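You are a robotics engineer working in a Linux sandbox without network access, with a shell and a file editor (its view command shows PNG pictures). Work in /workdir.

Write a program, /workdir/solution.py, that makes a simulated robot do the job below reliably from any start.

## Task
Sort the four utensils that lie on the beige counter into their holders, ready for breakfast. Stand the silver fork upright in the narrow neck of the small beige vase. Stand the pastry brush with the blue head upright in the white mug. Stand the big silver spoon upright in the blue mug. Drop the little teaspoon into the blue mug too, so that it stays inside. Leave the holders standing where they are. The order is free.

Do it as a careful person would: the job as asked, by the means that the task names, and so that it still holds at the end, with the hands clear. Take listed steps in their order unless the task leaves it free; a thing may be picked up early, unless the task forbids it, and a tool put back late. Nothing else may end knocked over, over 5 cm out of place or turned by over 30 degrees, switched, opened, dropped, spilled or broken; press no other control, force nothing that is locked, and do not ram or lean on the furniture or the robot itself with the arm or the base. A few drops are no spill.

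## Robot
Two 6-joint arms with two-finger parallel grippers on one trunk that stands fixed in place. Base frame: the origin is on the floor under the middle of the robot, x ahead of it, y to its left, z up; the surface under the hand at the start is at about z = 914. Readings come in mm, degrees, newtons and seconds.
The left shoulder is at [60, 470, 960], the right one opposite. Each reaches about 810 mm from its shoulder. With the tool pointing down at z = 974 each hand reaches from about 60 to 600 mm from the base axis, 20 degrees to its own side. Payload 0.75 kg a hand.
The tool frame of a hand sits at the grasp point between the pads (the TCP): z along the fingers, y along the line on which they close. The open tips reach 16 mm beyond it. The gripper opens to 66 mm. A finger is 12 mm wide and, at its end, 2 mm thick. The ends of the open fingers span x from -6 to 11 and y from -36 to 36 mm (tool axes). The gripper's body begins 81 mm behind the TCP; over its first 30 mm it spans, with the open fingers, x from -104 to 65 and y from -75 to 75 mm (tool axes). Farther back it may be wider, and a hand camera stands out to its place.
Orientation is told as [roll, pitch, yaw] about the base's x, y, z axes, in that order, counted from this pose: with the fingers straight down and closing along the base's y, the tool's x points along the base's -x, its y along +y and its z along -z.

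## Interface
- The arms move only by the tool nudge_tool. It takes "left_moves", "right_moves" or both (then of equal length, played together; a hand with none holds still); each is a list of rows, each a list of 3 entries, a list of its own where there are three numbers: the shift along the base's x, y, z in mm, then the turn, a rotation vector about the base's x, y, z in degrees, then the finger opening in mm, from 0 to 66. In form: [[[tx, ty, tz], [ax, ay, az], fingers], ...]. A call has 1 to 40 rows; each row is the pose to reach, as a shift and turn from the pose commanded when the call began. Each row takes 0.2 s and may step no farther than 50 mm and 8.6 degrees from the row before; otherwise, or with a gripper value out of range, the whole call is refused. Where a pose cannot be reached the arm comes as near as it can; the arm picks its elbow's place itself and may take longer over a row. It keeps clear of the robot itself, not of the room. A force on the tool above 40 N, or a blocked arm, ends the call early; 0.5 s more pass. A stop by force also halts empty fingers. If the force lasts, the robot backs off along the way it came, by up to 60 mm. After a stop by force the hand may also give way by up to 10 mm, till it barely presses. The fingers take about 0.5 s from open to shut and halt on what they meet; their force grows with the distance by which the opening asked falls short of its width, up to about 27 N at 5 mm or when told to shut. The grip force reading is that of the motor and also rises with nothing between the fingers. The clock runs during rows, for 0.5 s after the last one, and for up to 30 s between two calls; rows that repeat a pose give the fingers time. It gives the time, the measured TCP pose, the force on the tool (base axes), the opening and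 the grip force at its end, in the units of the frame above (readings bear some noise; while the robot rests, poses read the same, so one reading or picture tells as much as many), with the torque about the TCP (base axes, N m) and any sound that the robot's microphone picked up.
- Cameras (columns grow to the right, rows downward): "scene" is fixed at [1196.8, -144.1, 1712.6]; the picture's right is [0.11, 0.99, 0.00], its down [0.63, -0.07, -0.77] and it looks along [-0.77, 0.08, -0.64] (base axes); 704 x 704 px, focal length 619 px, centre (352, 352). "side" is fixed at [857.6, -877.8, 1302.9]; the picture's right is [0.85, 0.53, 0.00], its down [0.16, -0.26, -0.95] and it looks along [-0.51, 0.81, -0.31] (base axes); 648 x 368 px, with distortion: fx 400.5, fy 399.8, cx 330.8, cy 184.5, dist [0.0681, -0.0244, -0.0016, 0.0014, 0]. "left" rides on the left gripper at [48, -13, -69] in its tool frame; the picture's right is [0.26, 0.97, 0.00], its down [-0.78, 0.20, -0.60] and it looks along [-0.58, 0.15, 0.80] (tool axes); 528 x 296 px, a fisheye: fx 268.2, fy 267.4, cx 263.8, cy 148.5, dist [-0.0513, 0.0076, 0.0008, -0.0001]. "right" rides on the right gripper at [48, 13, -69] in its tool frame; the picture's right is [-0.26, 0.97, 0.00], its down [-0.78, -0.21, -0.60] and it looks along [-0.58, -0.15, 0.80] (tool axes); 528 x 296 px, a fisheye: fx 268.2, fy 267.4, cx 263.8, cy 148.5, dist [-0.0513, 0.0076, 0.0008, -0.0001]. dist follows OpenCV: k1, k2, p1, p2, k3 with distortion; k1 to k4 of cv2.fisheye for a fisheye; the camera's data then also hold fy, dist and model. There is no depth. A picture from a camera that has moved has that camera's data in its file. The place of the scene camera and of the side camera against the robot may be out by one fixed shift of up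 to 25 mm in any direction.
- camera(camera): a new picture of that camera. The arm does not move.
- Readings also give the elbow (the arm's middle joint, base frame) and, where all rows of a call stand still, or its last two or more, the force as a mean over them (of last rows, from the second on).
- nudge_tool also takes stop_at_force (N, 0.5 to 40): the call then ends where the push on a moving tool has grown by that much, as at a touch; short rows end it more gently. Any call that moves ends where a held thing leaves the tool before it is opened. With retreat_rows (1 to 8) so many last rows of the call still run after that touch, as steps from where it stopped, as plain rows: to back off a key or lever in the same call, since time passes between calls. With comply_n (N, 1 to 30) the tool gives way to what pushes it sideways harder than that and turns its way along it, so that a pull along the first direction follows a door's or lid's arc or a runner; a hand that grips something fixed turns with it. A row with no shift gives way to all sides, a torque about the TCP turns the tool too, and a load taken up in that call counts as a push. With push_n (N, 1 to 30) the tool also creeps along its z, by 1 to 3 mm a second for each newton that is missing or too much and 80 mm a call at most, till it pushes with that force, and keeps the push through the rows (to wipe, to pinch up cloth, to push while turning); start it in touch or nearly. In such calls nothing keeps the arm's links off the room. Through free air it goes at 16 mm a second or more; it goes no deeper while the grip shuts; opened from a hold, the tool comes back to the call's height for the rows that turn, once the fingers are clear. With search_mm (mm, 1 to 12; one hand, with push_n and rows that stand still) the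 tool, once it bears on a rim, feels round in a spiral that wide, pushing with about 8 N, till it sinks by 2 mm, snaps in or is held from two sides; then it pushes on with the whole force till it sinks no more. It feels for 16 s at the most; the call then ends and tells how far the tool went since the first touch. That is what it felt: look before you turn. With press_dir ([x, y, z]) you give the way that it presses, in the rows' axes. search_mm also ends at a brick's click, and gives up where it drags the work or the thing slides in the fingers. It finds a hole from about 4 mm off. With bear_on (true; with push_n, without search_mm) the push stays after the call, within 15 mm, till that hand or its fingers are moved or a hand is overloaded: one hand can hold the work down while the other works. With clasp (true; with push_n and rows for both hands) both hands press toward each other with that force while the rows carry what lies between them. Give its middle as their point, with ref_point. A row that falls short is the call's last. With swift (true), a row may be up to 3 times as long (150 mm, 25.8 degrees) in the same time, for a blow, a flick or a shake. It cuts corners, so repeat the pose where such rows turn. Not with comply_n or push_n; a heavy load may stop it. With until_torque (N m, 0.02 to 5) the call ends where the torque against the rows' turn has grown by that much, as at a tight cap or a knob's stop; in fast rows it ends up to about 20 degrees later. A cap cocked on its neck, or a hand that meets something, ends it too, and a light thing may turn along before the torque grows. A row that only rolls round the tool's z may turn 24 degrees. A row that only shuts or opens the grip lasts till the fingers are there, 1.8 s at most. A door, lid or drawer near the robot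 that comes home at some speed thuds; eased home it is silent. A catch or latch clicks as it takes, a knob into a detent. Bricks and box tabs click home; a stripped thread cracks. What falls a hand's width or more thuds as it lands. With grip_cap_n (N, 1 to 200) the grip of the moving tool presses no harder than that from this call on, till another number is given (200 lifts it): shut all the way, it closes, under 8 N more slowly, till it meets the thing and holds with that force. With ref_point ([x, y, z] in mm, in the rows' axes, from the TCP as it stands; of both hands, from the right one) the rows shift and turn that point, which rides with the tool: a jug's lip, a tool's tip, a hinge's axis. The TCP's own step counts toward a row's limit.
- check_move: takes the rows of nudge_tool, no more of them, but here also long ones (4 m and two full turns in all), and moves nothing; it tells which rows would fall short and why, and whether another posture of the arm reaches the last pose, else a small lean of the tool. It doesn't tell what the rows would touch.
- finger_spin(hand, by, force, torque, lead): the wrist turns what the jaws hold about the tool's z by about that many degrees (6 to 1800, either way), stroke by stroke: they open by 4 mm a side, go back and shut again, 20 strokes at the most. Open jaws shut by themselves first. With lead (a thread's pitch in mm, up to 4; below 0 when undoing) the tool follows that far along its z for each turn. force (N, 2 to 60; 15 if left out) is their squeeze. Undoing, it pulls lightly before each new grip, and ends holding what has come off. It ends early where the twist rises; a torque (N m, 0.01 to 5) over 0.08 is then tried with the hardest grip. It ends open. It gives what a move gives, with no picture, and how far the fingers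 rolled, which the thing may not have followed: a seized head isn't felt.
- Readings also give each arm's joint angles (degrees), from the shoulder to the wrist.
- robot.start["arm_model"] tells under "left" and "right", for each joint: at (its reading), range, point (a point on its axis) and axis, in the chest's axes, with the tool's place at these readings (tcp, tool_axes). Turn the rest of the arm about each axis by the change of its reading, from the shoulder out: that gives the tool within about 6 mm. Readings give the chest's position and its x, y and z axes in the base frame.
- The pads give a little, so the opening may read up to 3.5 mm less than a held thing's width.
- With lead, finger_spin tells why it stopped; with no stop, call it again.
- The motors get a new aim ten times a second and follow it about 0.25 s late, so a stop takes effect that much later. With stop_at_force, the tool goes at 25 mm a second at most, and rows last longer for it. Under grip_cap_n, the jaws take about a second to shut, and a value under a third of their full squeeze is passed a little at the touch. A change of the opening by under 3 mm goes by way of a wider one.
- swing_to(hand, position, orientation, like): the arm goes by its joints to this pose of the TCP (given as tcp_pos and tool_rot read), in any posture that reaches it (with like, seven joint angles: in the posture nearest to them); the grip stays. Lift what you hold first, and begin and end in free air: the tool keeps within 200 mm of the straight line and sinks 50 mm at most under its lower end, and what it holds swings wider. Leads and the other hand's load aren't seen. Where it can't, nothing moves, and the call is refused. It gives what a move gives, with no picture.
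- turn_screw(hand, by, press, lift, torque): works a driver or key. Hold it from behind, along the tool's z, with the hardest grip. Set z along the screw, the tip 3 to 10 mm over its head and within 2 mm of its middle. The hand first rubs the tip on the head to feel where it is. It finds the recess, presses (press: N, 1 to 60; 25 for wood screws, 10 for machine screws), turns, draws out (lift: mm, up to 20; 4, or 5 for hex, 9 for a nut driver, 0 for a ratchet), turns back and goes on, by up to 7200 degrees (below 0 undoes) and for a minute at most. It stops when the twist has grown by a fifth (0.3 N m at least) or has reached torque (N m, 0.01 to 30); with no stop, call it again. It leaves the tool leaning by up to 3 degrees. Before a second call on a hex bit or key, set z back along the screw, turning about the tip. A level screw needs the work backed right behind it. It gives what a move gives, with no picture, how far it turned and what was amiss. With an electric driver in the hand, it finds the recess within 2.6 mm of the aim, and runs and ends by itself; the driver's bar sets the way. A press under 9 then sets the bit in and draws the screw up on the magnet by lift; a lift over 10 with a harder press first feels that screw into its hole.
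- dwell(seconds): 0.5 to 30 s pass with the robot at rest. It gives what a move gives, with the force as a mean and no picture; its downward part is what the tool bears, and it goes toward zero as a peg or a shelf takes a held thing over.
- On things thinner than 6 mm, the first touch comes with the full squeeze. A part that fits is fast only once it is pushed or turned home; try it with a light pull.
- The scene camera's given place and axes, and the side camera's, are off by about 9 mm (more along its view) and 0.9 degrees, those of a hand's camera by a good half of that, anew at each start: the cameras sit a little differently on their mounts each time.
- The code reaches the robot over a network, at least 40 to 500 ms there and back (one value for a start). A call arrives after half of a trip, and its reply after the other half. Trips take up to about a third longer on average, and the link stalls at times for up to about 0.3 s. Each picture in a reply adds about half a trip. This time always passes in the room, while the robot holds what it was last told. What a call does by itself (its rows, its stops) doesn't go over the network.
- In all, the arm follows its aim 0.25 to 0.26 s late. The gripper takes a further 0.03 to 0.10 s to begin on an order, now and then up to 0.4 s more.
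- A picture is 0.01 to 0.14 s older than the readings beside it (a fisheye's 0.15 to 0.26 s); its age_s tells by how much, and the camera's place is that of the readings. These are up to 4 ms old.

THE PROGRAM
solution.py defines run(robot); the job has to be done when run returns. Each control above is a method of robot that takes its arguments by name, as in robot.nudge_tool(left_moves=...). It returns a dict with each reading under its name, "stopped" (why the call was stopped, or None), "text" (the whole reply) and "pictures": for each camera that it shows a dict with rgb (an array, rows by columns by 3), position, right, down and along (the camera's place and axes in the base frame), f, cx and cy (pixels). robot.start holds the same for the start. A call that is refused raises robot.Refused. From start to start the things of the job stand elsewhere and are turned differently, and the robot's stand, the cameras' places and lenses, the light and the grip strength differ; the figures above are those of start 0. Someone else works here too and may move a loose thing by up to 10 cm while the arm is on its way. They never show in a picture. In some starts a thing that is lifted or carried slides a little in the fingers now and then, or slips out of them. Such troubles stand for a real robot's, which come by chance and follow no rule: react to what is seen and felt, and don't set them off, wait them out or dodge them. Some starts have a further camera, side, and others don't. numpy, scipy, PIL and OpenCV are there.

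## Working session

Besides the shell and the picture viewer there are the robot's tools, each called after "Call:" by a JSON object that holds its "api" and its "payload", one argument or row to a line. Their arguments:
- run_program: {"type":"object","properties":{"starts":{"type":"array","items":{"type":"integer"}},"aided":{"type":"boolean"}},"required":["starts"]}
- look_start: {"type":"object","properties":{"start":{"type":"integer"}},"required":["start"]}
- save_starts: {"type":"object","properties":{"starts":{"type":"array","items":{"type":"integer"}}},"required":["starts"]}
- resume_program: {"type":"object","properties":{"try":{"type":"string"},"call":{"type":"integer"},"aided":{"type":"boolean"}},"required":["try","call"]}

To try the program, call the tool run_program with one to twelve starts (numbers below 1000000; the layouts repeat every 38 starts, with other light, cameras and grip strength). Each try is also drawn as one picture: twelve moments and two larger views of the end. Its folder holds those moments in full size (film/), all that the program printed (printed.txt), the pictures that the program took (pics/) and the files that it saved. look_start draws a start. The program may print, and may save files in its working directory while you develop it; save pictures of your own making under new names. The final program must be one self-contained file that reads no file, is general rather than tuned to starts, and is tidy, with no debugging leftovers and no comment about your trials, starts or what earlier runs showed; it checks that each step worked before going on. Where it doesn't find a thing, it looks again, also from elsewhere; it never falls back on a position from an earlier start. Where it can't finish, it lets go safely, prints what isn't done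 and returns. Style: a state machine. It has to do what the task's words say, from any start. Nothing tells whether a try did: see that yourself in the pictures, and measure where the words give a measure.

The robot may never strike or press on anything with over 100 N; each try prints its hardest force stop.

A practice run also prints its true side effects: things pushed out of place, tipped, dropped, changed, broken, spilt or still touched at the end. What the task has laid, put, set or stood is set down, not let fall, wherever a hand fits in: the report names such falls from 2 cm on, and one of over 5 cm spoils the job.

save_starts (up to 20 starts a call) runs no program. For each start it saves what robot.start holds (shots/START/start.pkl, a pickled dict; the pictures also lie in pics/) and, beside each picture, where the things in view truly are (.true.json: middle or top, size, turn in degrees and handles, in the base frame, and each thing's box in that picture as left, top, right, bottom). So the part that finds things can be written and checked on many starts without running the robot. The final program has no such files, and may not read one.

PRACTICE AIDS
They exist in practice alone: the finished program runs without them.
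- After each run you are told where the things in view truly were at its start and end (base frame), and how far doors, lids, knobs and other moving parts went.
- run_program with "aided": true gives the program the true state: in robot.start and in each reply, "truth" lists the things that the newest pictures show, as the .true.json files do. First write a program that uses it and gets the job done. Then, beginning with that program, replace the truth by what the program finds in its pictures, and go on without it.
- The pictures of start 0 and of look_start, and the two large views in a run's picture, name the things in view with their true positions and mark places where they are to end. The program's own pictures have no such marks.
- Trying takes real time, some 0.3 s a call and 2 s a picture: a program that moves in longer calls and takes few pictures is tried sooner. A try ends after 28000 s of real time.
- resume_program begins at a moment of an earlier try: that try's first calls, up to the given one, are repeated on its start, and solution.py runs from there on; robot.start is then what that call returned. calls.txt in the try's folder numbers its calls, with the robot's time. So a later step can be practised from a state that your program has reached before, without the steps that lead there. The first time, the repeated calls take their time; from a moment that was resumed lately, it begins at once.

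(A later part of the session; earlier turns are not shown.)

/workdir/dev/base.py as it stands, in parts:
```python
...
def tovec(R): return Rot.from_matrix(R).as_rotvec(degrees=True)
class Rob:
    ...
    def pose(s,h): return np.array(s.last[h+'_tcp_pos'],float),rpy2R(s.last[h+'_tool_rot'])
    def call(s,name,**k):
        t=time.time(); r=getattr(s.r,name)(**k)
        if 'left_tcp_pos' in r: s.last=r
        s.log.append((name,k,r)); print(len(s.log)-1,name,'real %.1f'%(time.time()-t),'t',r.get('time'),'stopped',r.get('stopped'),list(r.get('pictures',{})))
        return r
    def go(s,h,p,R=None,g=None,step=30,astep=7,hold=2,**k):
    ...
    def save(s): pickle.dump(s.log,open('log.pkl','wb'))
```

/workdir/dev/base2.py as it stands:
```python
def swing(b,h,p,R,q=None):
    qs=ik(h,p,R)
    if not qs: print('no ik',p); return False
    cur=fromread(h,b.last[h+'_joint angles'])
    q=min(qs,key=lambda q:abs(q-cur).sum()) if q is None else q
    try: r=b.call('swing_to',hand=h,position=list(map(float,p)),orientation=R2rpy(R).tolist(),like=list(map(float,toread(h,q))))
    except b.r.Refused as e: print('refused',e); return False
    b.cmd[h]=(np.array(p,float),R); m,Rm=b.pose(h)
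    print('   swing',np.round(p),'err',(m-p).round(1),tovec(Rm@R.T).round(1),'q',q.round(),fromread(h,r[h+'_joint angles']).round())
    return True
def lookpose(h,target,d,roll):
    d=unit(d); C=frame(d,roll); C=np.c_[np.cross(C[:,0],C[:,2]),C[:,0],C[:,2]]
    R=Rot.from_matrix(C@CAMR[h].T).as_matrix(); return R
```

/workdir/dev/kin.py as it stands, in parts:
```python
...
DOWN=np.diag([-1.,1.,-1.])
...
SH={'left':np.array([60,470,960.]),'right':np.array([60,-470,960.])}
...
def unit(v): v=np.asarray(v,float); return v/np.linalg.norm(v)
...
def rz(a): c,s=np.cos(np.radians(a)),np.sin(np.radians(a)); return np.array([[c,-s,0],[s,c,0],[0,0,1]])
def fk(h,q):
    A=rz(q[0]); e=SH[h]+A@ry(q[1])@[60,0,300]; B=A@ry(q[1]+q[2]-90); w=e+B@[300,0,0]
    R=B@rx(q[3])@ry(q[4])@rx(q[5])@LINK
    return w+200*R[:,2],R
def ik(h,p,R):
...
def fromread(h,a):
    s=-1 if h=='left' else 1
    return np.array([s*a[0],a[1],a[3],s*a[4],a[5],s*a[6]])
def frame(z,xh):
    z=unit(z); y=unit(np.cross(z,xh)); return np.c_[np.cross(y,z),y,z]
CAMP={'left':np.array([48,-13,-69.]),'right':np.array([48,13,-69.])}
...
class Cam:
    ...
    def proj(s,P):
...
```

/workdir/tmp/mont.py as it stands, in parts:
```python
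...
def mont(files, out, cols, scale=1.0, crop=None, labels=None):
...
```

View /workdir/tmp/m1.png

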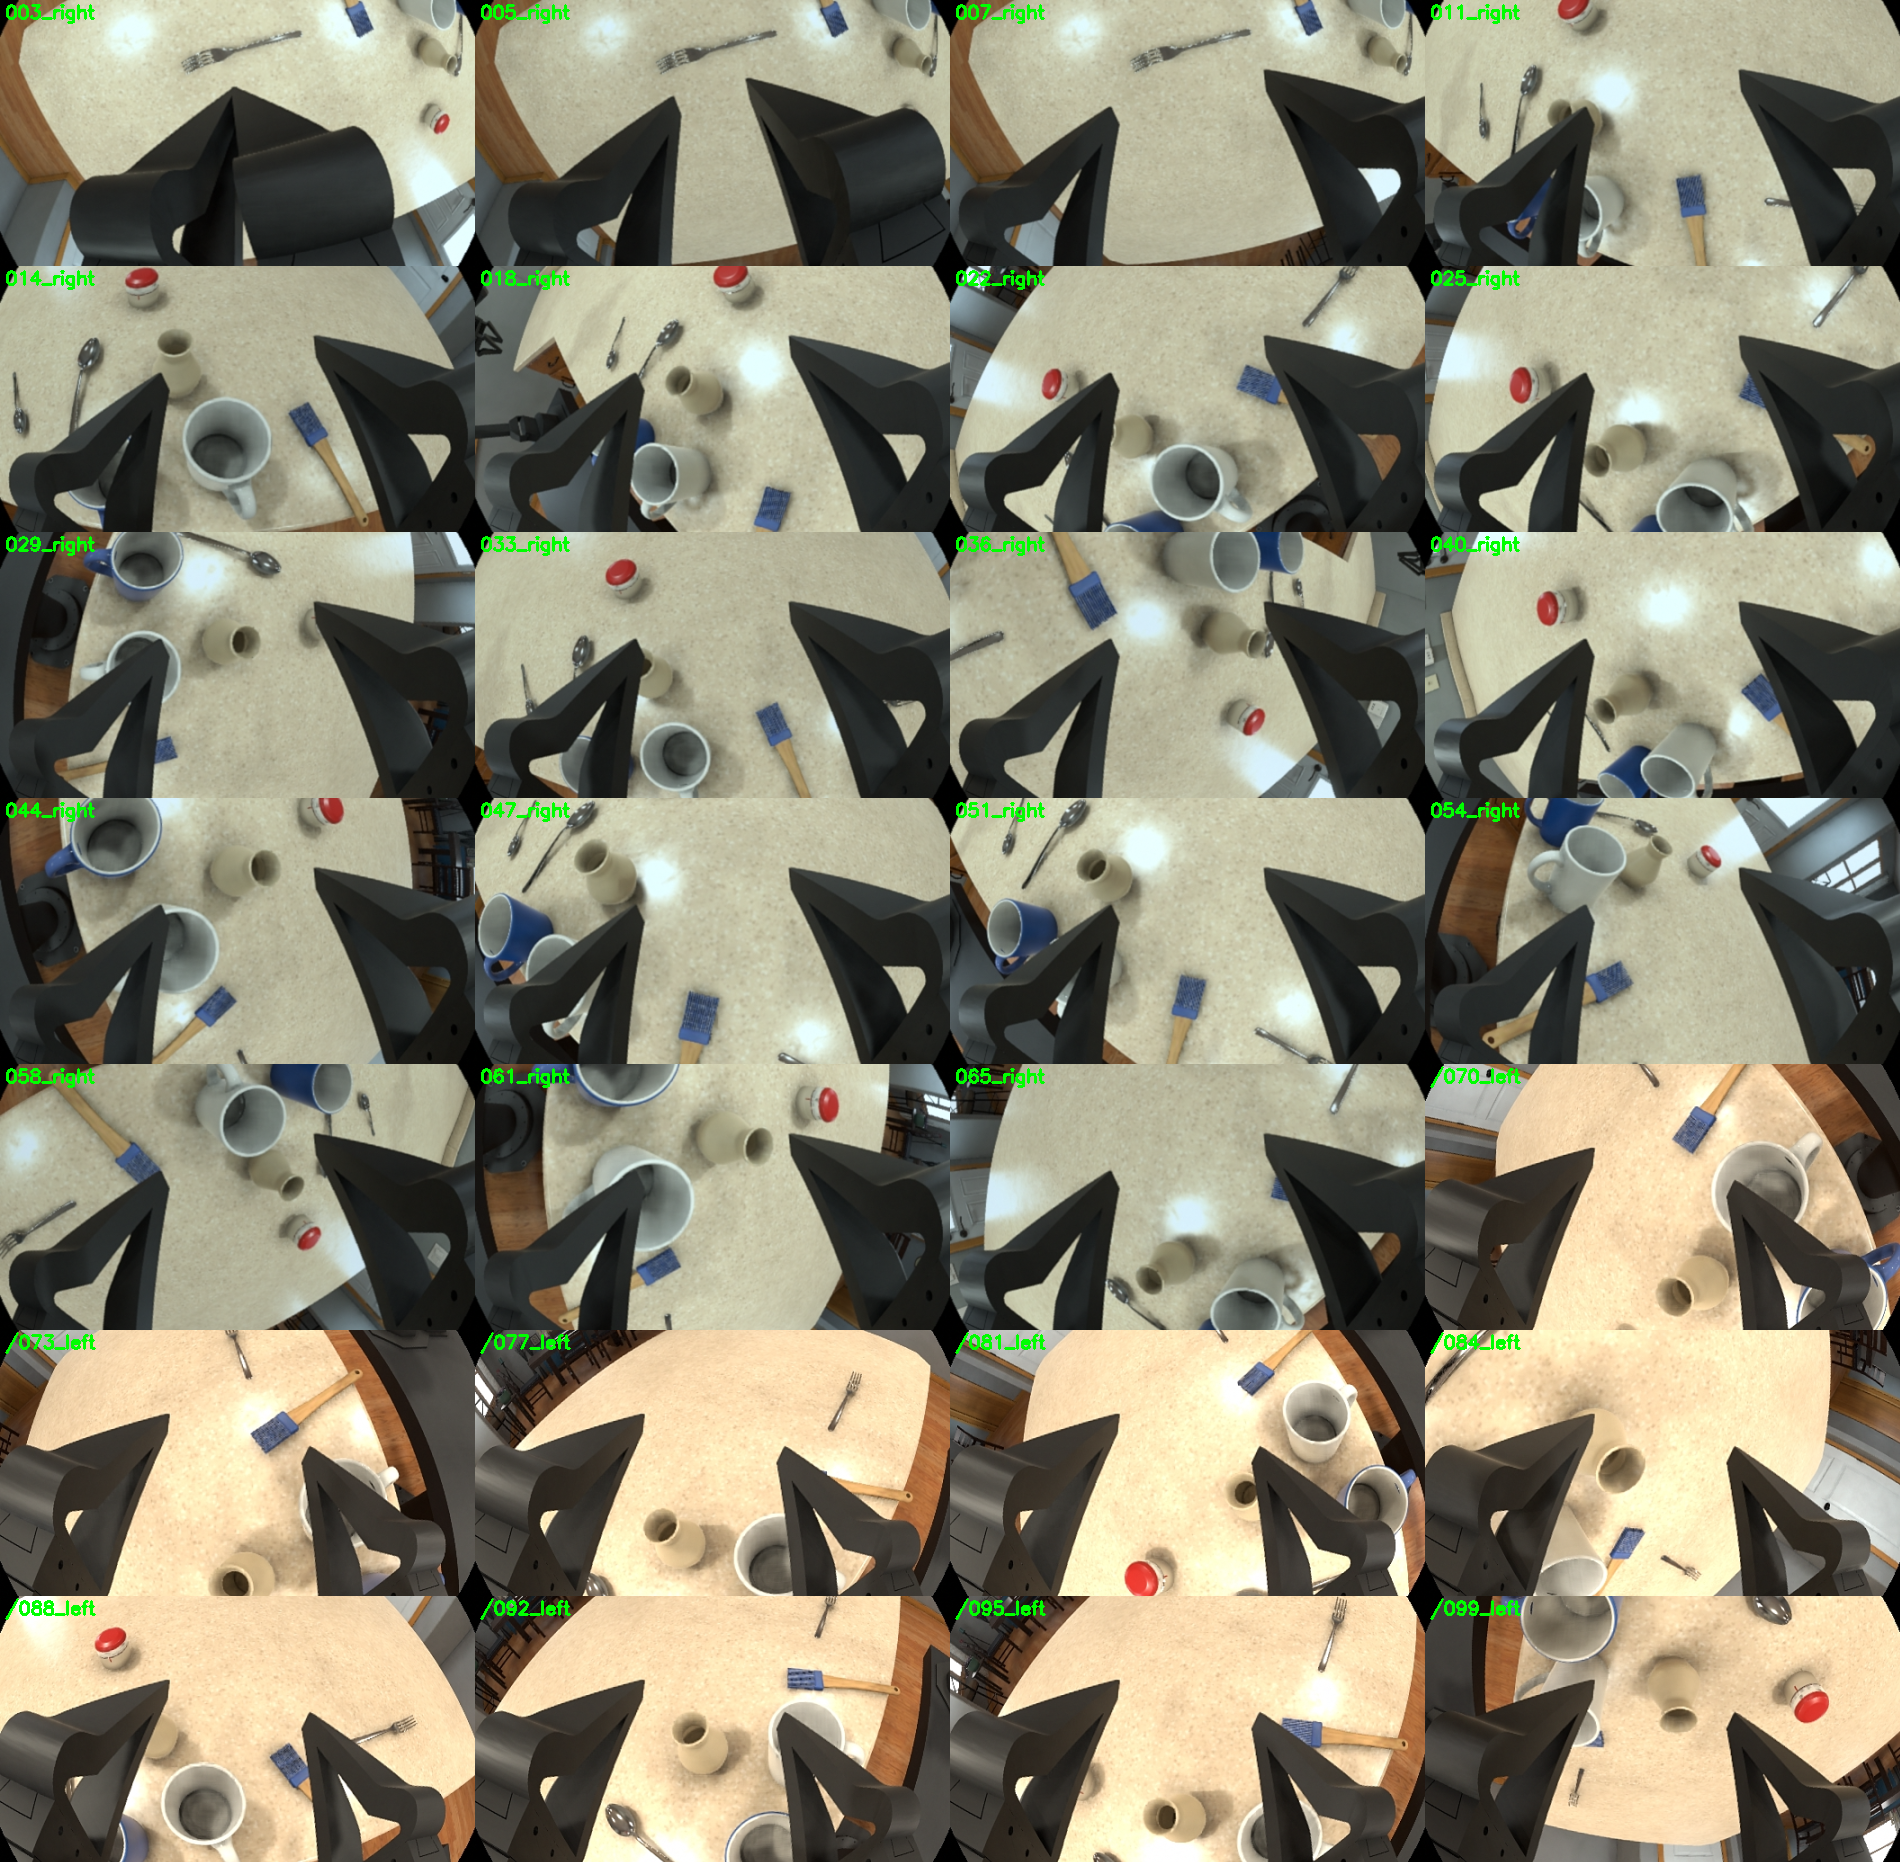

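```bash
cd /workdir/tmp; cat > ov.py <<'E'
import sys; sys.path.insert(0,'../dev')
from kin import *; from base import *; from mont import *
th=np.linspace(0,2*np.pi,50)
def circ(c,r,z): return np.c_[c[0]+r*np.cos(th),c[1]+r*np.sin(th),0*th+z]
def things(T):
    o={}; mugs=sorted([t for t in T if t['name']=='mug'],key=lambda t:t['centre'][1])
    for t in T:
        if 'size' not in t: continue
        d=np.array([np.cos(np.radians(t['yaw'])),np.sin(np.radians(t['yaw'])),0]); c=np.array(t['centre'])
        n=t['name']
        if n=='mug': n='white' if t is mugs[0] else 'blue'; c=c-18.3*d
        o[{'small vase':'vase','pastry brush':'brush'}.get(n,n)]=dict(c=c,d=d,yaw=t['yaw'],size=t['size'],raw=t)
    return o
def overlay(c,O,s=2):
    im=cv2.resize(c.rgb[...,::-1],None,fx=s,fy=s,interpolation=cv2.INTER_CUBIC)
    def pl(P): cv2.polylines(im,[((c.proj(P)+.5)*s-.5).round().astype(np.int32)],False,(0,255,0),1)
    for n,o in O.items():
        if n in('white','blue'): pl(circ(o['c'],39,1009)); pl(circ(o['c'],39,914))
        elif n=='vase': pl(circ(o['c'],19,1005)); pl(circ(o['c'],31,940))
        else: pl(o['c']+np.linspace(-.5,.5,10)[:,None]*o['d']*o['size'][0])
    return im
E
python3 - <<'E'
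from ov import *
L=pickle.load(open('../runs/003_start12/log.pkl','rb'))
O=things(L[0][2]['truth'])
ims=[overlay(Cam(p),O,1.2) for n,k,r in L[1:] for h,p in r.get('pictures',{}).items() if h!='scene']
mont(ims[3:9]+ims[19:28],'m1.png',3)
E
```

```text
(no output)
```

View /workdir/tmp/m1.png

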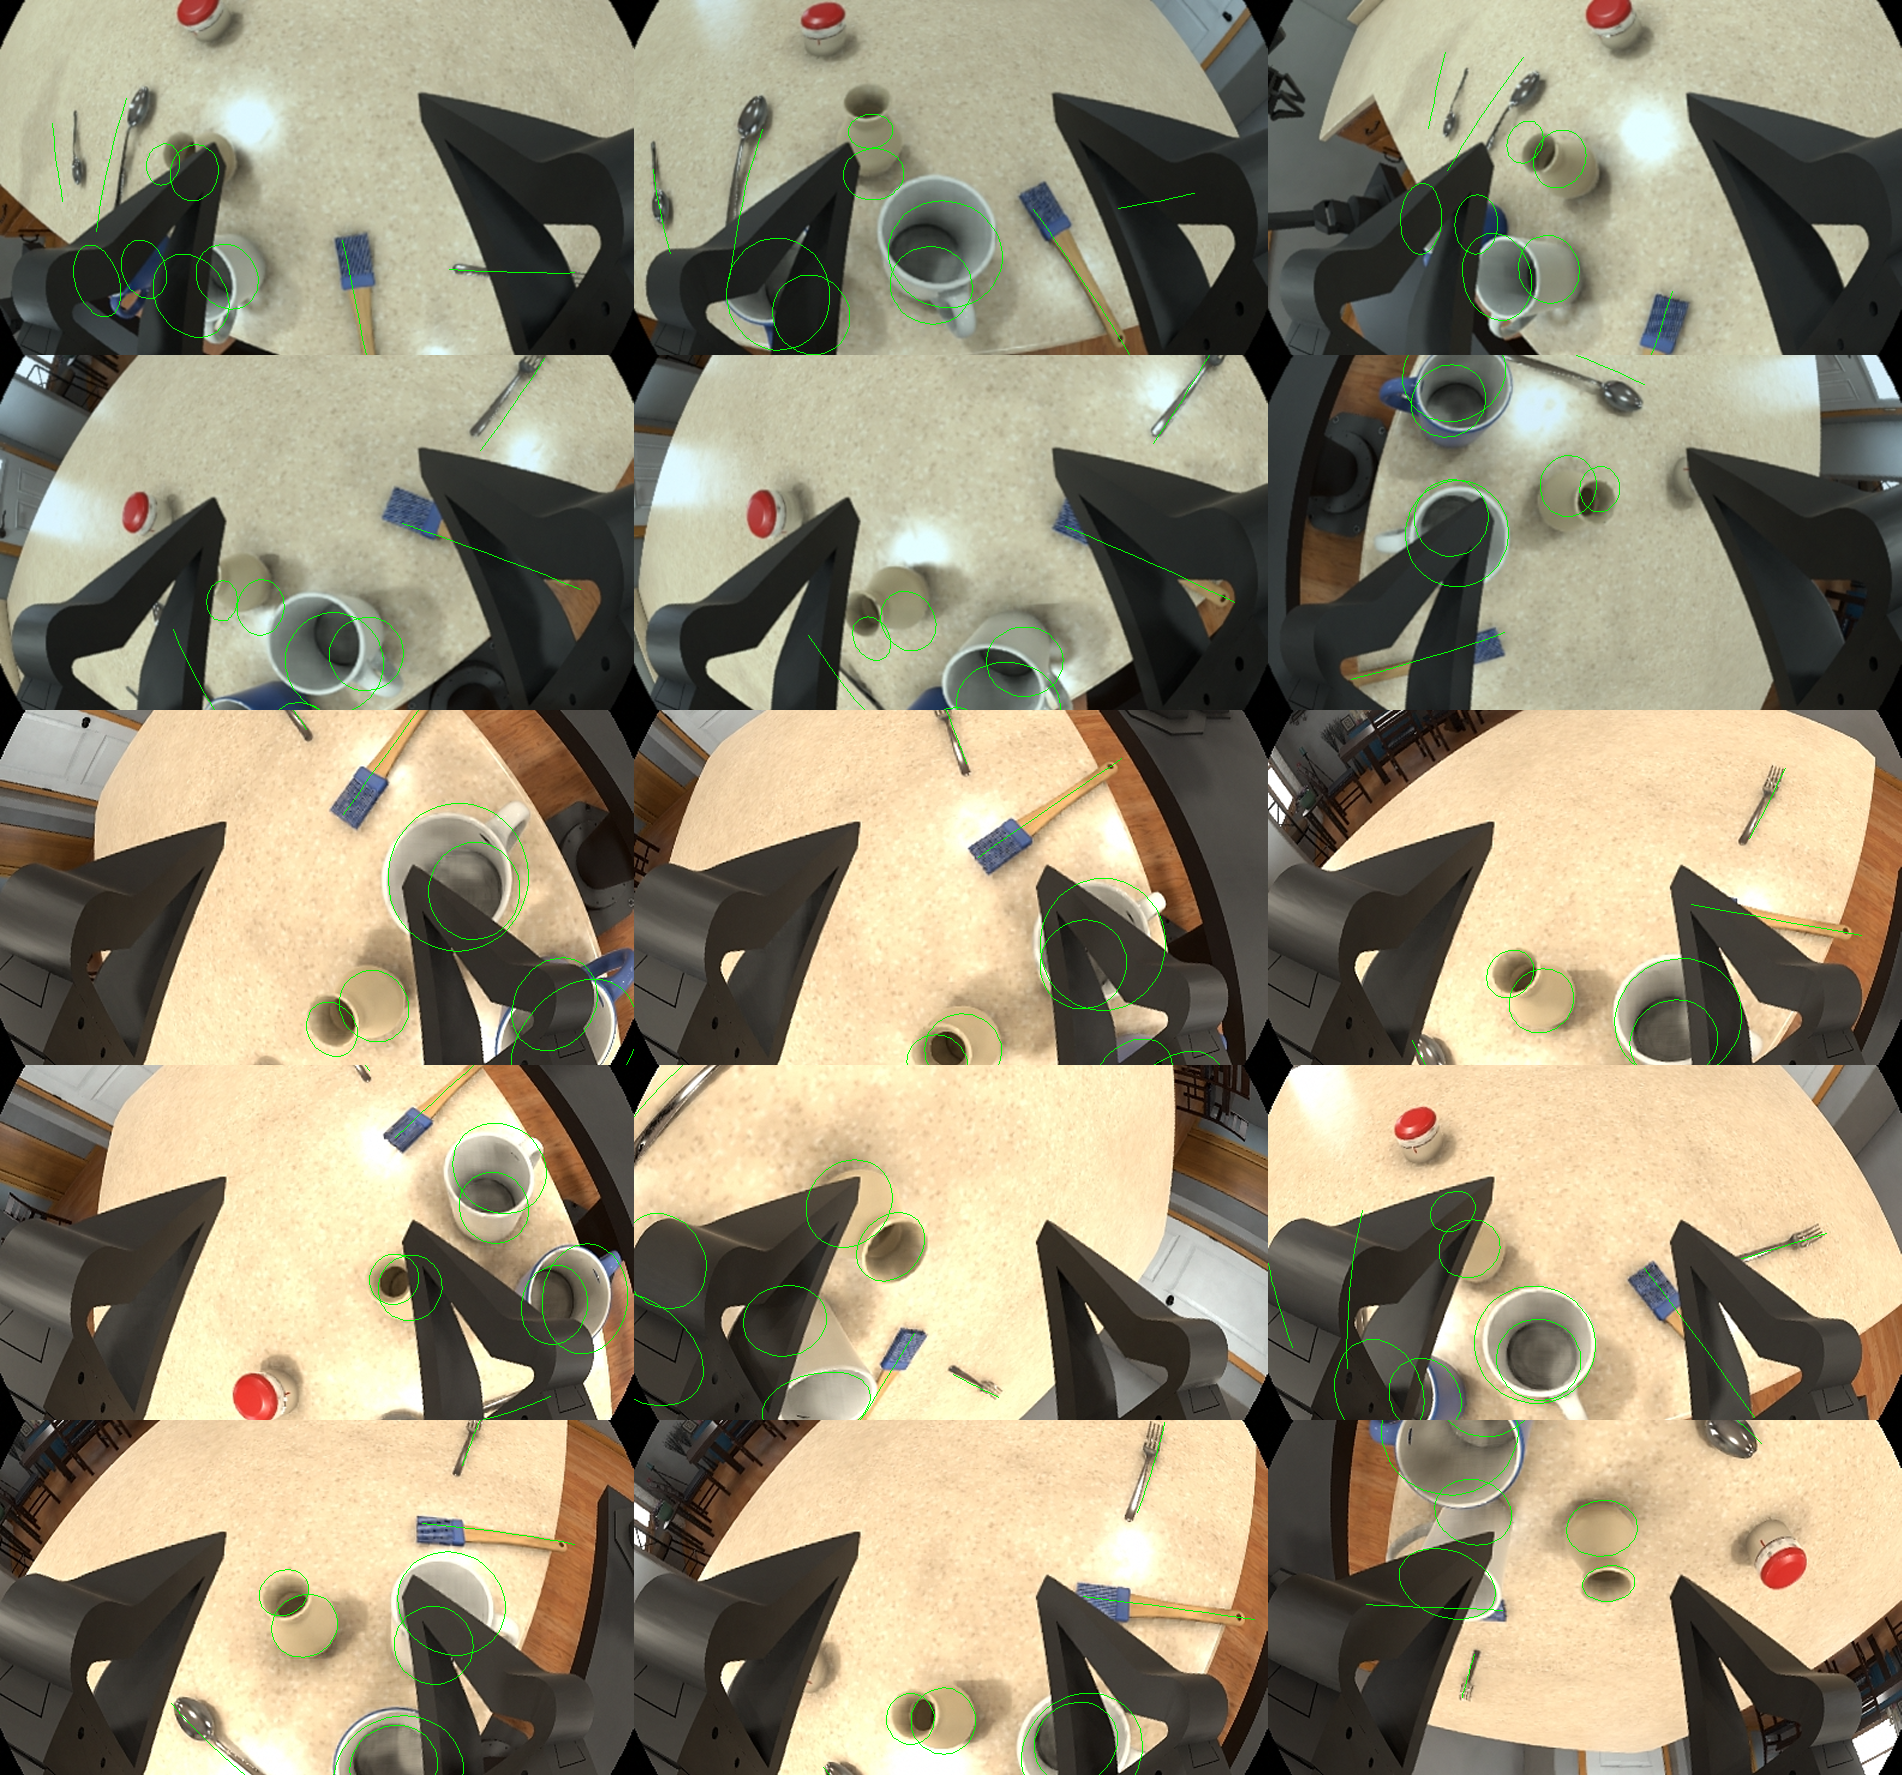

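```bash
cd /workdir; cat >> dev/base2.py <<'E'
def things(T):
    o={}; mugs=sorted([t for t in T if t['name']=='mug'],key=lambda t:t['centre'][1])
    for t in T:
        if 'size' not in t: continue
        d=np.array([np.cos(np.radians(t['yaw'])),np.sin(np.radians(t['yaw'])),0]); c=np.array(t['centre'])
        n=t['name']
        if n=='mug': n='white' if t is mugs[0] else 'blue'; c=c-18.3*d
        o[{'small vase':'vase','pastry brush':'brush'}.get(n,n)]=dict(c=c,d=d,yaw=t['yaw'],size=t['size'],raw=t)
    return o
def jmove(b,h,p,R,g=None,q=None,hold=2):
    cur=fromread(h,b.last[h+'_joint angles']); qs=ik(h,p,R)
    if not qs: print('NO IK',p); return False
    p0,R0_=b.cmd[h]; c=ik(h,p0,R0_)
    if c: cur=min(c,key=lambda q:abs(q-cur).sum())
    q=min(qs,key=lambda q:abs(q-cur).sum()) if q is None else q
    if g is not None: b.g[h]=g
    n=1
    while True:
        P=[fk(h,cur+(q-cur)*i/n) for i in range(n+1)]
        if all(np.linalg.norm(P[i+1][0]-P[i][0])<35 and np.linalg.norm(tovec(P[i+1][1]@P[i][1].T))<8 for i in range(n)): break
        n+=1
    P=P[1:]+[P[-1]]*hold
    while P:
        C,P=P[:40],P[40:]; p0,R0_=b.cmd[h]
        r=b.call('nudge_tool',**{h+'_moves':[[(a-p0).tolist(),tovec(A@R0_.T).tolist(),b.g[h]] for a,A in C]}); b.cmd[h]=C[-1]
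    m,Rm=b.pose(h)
    print('   jmove',np.round(p),'err',(m-p).round(1),tovec(Rm@R.T).round(1),'q',q.round(),fromread(h,r[h+'_joint angles']).round(),r[h+'_grip_width'])
    return True
def tell(b,name,h):
    for t in b.last['truth']:
        if name in t['name'] and (name!='spoon' or t['name']=='spoon'):
            p,R=b.pose(h); c=np.array(t['centre']); d=unit(c-t['handles'][0])
            print('   TRUTH',name,t['centre'],'yaw',t['yaw'],'tilt',t['tilt'],t['foot_top_z'],'in tool c',((c-p)@R).round(1),'d',(d@R).round(2))
E
cat dev/base.py dev/kin.py dev/base2.py > solution.py; cat >> solution.py <<'E'
def run(robot):
    b=Rob(robot)
    try:
        O=things(robot.start['truth'])
        sc=Cam(robot.start['pictures']['scene'])
        h='right'; p=np.array([560,-150,1250.]); v=unit(p-sc.p)
        z=unit(np.cross(v,[0,0,1])); z=z*np.sign(z[1])
        for xh in (np.cross(v,z),-np.cross(v,z),v,-v):
            if jmove(b,h,p,frame(z,xh)): b.call('camera',camera='scene')
        jmove(b,h,SH[h]+[240,0,200],DOWN)
        for name,h,s,a in (('fork','right',125,25),('brush','right',125,-10),('spoon','left',115,0),('teaspoon','left',88,20)):
            o=O[name]; oh='left' if h=='right' else 'right'; sg=1 if h=='right' else -1
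            g=o['c']+o['d']*(s-o['size'][0]/2); g[2]=914+16*np.cos(np.radians(a))
            z=-o['d']*np.sin(np.radians(a))+np.array([0,0,-1])*np.cos(np.radians(a))
            Rs=[R for R in (frame(z,o['d']),frame(z,-o['d'])) if ik(h,g,R) and ik(h,g+[0,0,80],R)]
            if not Rs: print('no pick',name); continue
            R=min(Rs,key=lambda R:abs(ik(h,g,R)[0][5]))
            jmove(b,h,g+[0,0,110] if ik(h,g+[0,0,110],R) else g+[0,0,80],R,g=66); b.call('camera',camera=h)
            b.go(h,g+[0,0,50],g=66); b.call('camera',camera=h)
            b.go(h,g+[0,0,15],g=40); b.call('camera',camera=h)
            b.go(h,g-[0,0,12],stop_at_force=5); b.cmd[h]=(np.r_[g[:2],b.pose(h)[0][2]],R); gp=b.cmd[h][0]
            b.go(h,gp,g=0,hold=3); tell(b,name,h)
            b.go(h,gp+[0,0,80]); tell(b,name,h); b.call('camera',camera=h)
            jmove(b,h,SH[h]+[330,0,200],DOWN@rz(0)); tell(b,name,h)
            # show it: upright, to the other hand
            up=R.T@o['d']
            zz=unit([0.3,sg*1,-np.tan(np.radians(max(a,0)))]); Rv=frame(zz,[0,0,np.sign(up[0])])
            P=np.array([520,-sg*60,1200.])
            if jmove(b,h,P,Rv):
                tell(b,name,h); b.call('camera',camera='scene'); b.call('camera',camera=h)
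                for d in ([1,-sg*0.3,-0.1],[0.3,-sg*1,-0.1]):
                    d=unit(d); Ro=lookpose(oh,P,d,[0,0,-1]); po=P-d*230-Ro@CAMP[oh]
                    if d[0]>.5: continue
                    if jmove(b,oh,po,Ro): b.call('camera',camera=oh)
                Rv2=rz(-sg*80)@Rv
                if jmove(b,h,P,Rv2): b.call('camera',camera=oh); b.call('camera',camera='scene'); tell(b,name,h)
                jmove(b,oh,SH[oh]+[240,0,200],DOWN)
            jmove(b,h,SH[h]+[330,0,200],DOWN@rz(0)); tell(b,name,h)
            jmove(b,h,gp+[0,0,80],R); b.go(h,gp+[0,0,3]); b.go(h,gp+[0,0,3],g=40,hold=3); b.go(h,gp+[0,0,80]); tell(b,name,h)
            jmove(b,h,SH[h]+[240,0,200],DOWN,g=66)
    finally:
        b.save()
E
```

```text
(no output)
```

Call:
{"api": "run_program", "payload": {
  "starts": [0,12],
  "aided": true
}}

```text
start 0: the program ran to its end; ended at 124 s after 58 calls; force stops 0; side effects: none; picture: runs/004_start0/film.png
truly, at the start (base frame, mm): spoon middle [590.0, 141.0, 923.0], turned 173.0 degrees; mug middle [430.0, 31.0, 961.0], turned 27.0 degrees; fork middle [513.0, -432.0, 925.0], turned 77.0 degrees; small vase middle [688.0, -122.0, 959.0], turned -78.0 degrees; pastry brush middle [571.0, -205.0, 920.0], turned -179.0 degrees; mug middle [552.0, -118.0, 961.0], turned 3.0 degrees; teaspoon middle [459.0, 263.0, 921.0], turned 40.0 degrees; cutlery drawer middle [486.0, 422.0, 751.0], slid to 0.0 (shut 0.0, open 380.0)
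truly, at the end (base frame, mm): spoon middle [590.0, 141.0, 923.0], turned 173.0 degrees; mug middle [430.0, 31.0, 961.0], turned 27.0 degrees; fork middle [514.0, -429.0, 925.0], turned 83.0 degrees; small vase middle [688.0, -122.0, 959.0], turned -78.0 degrees; pastry brush middle [571.0, -205.0, 920.0], turned -179.0 degrees; mug middle [552.0, -118.0, 961.0], turned 3.0 degrees; teaspoon middle [554.0, 281.0, 921.0], turned 35.0 degrees
truly, parts that move: cutlery drawer slides from 0 (shut) to 380 (open) mm: 0 at the start, 0 to 0 on the way, 0 at the end; dial turns from 0 (shut) to 355 (open) degrees: 0 at the start, 0 to 0 on the way, 0 at the end; towel drawer slides from 0 (shut) to 380 (open) mm: 0 at the start, 0 to 0 on the way, 0 at the end; utensil drawer slides from 0 (shut) to 380 (open) mm: 0 at the start, 0 to 0 on the way, 0 at the end
0
   TRUTH teaspoon [554.0, 281.0, 921.0] yaw 35.0 tilt 5 [913.0, 929.0] in tool c [332.3  99.4 -95.3] d [ 0.09  0.95 -0.29]
45 camera real 2.2 t None stopped None ['scene']
46 camera real 2.2 t None stopped None ['left']
47 nudge_tool real 5.7 t 104.9 stopped None []
   jmove [ 478.  -78. 1215.] err [ 3.6 -0.3  4.4] [-0.5 -0.2 -0.3] q [ 32.  19.  93. 142.  67.  27.] [ 31.  19.  91. 141.  66.  28.] 65.5
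48 camera real 2.3 t None stopped None ['right']
49 nudge_tool real 3.3 t 107.7 stopped None []
   jmove [ 520.   60. 1200.] err [ 54.  -39.6 115.9] [ -7.3 -33.  -48. ] q [ -58.   37.   33. -118.  -74.  118.] [-41.  29.  46. -53.   2.  55.] 0.0
50 camera real 1.8 t None stopped None ['right']
51 camera real 2.0 t None stopped None ['scene']
   TRUTH teaspoon [554.0, 281.0, 921.0] yaw 35.0 tilt 5 [913.0, 929.0] in tool c [ 348.6  160.1 -277.7] d [0.1  0.97 0.22]
52 nudge_tool real 7.7 t 113.9 stopped None []
   jmove [ 300. -470. 1160.] err [ 6.  -1.  -2.6] [0.2 1.4 0.1] q [  0. -20.  91.   0. 109.   0.] [ -0. -18.  90.   0. 110.  -0.] 65.5
53 nudge_tool real 3.3 t 116.0 stopped None []
   jmove [ 390.  470. 1160.] err [ 211.7 -439.1  197.4] [ -38.7 -110.4  -33.2] q [  0.  -3.  74.   0. 109.   0.] [-37.  45.  16. -59.   9.  62.] 0.0
   TRUTH teaspoon [554.0, 281.0, 921.0] yaw 35.0 tilt 5 [913.0, 929.0] in tool c [ 325.6  104.4 -371.9] d [0.19 0.97 0.16]
54 nudge_tool real 2.3 t 117.0 stopped None []
   jmove [ 473.  275. 1009.] err [ 131.6 -243.3  345.4] [   0.7 -142.8  -45.4] q [-18.  27.  64. -17. 100. -59.] [-37.  46.  15. -57.   9.  60.] 0.0
55 nudge_tool real 1.9 t 118.1 stopped None []
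   cmd [472.8 274.6 932.1] err [ 131.6 -243.8  422.1] [   0.6 -143.2  -45.3] F [0.0, 2.4, 3.4] grip 0.0 20.9 q [36.8, 45.9, 0.0, 15.1, 59.6, 8.7, -62.9]
56 nudge_tool real 2.2 t 119.8 stopped None []
   cmd [472.8 274.6 932.1] err [ 134.5 -245.8  416.1] [   0.7 -142.5  -45.3] F [0.0, 0.6, 1.1] grip 40.0 0.0 q [36.8, 45.8, 0.0, 16.1, 60.7, 8.2, -63.9]
57 nudge_tool real 1.4 t 120.9 stopped None []
   cmd [ 472.8  274.6 1009.1] err [ 134.7 -245.1  339.4] [   0.9 -142.4  -45.2] F [-8.4, 0.3, 7.2] grip 40.0 0.1 q [36.8, 45.9, 0.0, 15.9, 58.0, 8.2, -61.2]
   TRUTH teaspoon [554.0, 281.0, 921.0] yaw 35.0 tilt 5 [913.0, 929.0] in tool c [ 318.9  106.6 -368.5] d [0.19 0.97 0.17]
58 nudge_tool real 4.5 t 124.1 stopped None []
   jmove [ 300.  470. 1160.] err [ 166.1 -256.9  331.5] [ -69.4 -110.2  -68.4] q [  0. -20.  91.   0. 109.   0.] [ -11.   32.   10. -101.   64.   73.] 66.1

start 12: the program ran to its end; ended at 129 s after 76 calls; force stops 0; side effects: none; picture: runs/004_start12/film.png
truly, at the start (base frame, mm): spoon middle [501.0, 164.0, 923.0], turned 0.0 degrees; mug middle [363.0, 74.0, 961.0], turned -170.0 degrees; fork middle [488.0, -375.0, 925.0], turned -85.0 degrees; small vase middle [520.0, 15.0, 959.0], turned 109.0 degrees; pastry brush middle [393.0, -201.0, 920.0], turned 25.0 degrees; mug middle [394.0, -45.0, 961.0], turned -163.0 degrees; teaspoon middle [482.0, 300.0, 921.0], turned -144.0 degrees
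truly, at the end (base frame, mm): spoon middle [501.0, 164.0, 923.0], turned 0.0 degrees; mug middle [363.0, 74.0, 961.0], turned -170.0 degrees; fork middle [493.0, -375.0, 925.0], turned -82.0 degrees; small vase middle [520.0, 15.0, 959.0], turned 109.0 degrees; pastry brush middle [637.0, -124.0, 929.0], turned -93.0 degrees; mug middle [394.0, -45.0, 961.0], turned -163.0 degrees; teaspoon middle [774.0, 298.0, 921.0], turned -156.0 degrees
truly, parts that move: towel drawer slides from 0 (shut) to 380 (open) mm: 0 at the start, 0 to 0 on the way, 0 at the end; utensil drawer slides from 0 (shut) to 380 (open) mm: 0 at the start, 0 to 0 on the way, 0 at the end; dial turns from 0 (shut) to 355 (open) degrees: 0 at the start, 0 to 0 on the way, 0 at the end
 in tool c [-10.6  -1.3  16.1] d [ 0.94 -0.04 -0.34]
63 camera real 2.6 t None stopped None ['scene']
64 camera real 2.2 t None stopped None ['left']
65 nudge_tool real 1.9 t 115.4 stopped None []
   jmove [ 478.  -78. 1215.] err [ 112.2 -105.5  131.1] [109.5 128.   61.8] q [ 32.  19.  93. 142.  67.  27.] [  28.   11.   64. -176.   -9.  176.] 66.1
66 camera real 1.9 t None stopped None ['right']
67 nudge_tool real 4.9 t 117.8 stopped None []
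   jmove [ 520.   60. 1200.] err [ 55.4 -38.  109.5] [ -7.3 -31.5 -47.9] q [ -58.   37.   33. -118.  -74.  -62.] [ -40.   29.   47.  -39.    3. -139.] 4.4
68 camera real 1.7 t None stopped None ['right']
69 camera real 1.7 t None stopped None ['scene']
   TRUTH teaspoon [590.0, 11.0, 1302.0] yaw 142.0 tilt 121 [1239.0, 1365.0] in tool c [-11.2  -1.2  16.2] d [ 0.95  0.01 -0.31]
70 nudge_tool real 2.3 t 118.9 stopped None []
   jmove [ 300. -470. 1160.] err [297.3 283.7 188.8] [ 23.4 -92.2  21.9] q [  0. -20.  91.   0. 109.   0.] [  28.   13.   59. -176.  -14.  176.] 66.1
71 nudge_tool real 2.7 t 120.0 stopped None []
   jmove [ 390.  470. 1160.] err [ 209.4 -440.3  184.7] [-114.7   38.2   80.7] q [  0.  -3.  74.   0. 109.   0.] [ -36.   44.   15.  -36.   20. -138.] 4.4
   TRUTH teaspoon [614.0, 18.0, 1338.0] yaw 150.0 tilt 125 [1276.0, 1401.0] in tool c [-11.7  -0.8  16.1] d [ 0.93  0.   -0.36]
72 nudge_tool real 1.8 t 120.8 stopped None []
   jmove [ 467.  289. 1013.] err [ 134.9 -258.3  329.6] [-130.8    2.5   43.9] q [-32.  11.  86.  19.  75. -72.] [ -36.   44.   15.  -34.   19. -139.] 4.4
73 nudge_tool real 4.0 t 122.6 stopped None []
   cmd [467.4 289.4 935.8] err [ 142.2 -263.1  306.2] [-129.1    2.4   45.6] F [13.2, -12.9, -2.5] grip 4.4 24.7 q [36.1, 33.4, 0.0, 53.0, 133.2, 14.0, 37.2]
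74 nudge_tool real 2.5 t 124.2 stopped None []
   cmd [467.4 289.4 935.8] err [ 141.1 -264.3  306.3] [-129.1    2.7   45.6] F [10.3, -11.0, -2.4] grip 40.1 0.1 q [36.2, 33.3, 0.0, 53.0, 133.0, 14.0, 37.6]
75 nudge_tool real 2.7 t 125.9 stopped None []
   cmd [ 467.4  289.4 1012.8] err [ 132.5 -259.   328.8] [-130.6    2.8   43.8] F [-18.1, 0.8, 0.1] grip 40.1 0.0 q [36.1, 41.3, 0.0, 20.0, 38.4, 17.1, 134.4]
   TRUTH teaspoon [774.0, 298.0, 921.0] yaw -156.0 tilt 0 [914.0, 928.0] in tool c [-440.  -227.8 -182.7] d [ 0.26  0.92 -0.29]
76 nudge_tool real 2.9 t 128.9 stopped None []
   jmove [ 300.  470. 1160.] err [ 147.8 -261.4  328.2] [-82.9  79.7  78.7] q [  0. -20.  91.   0. 109.   0.] [ -12.   18.   24.  -80.   65. -148.] 65.9
```

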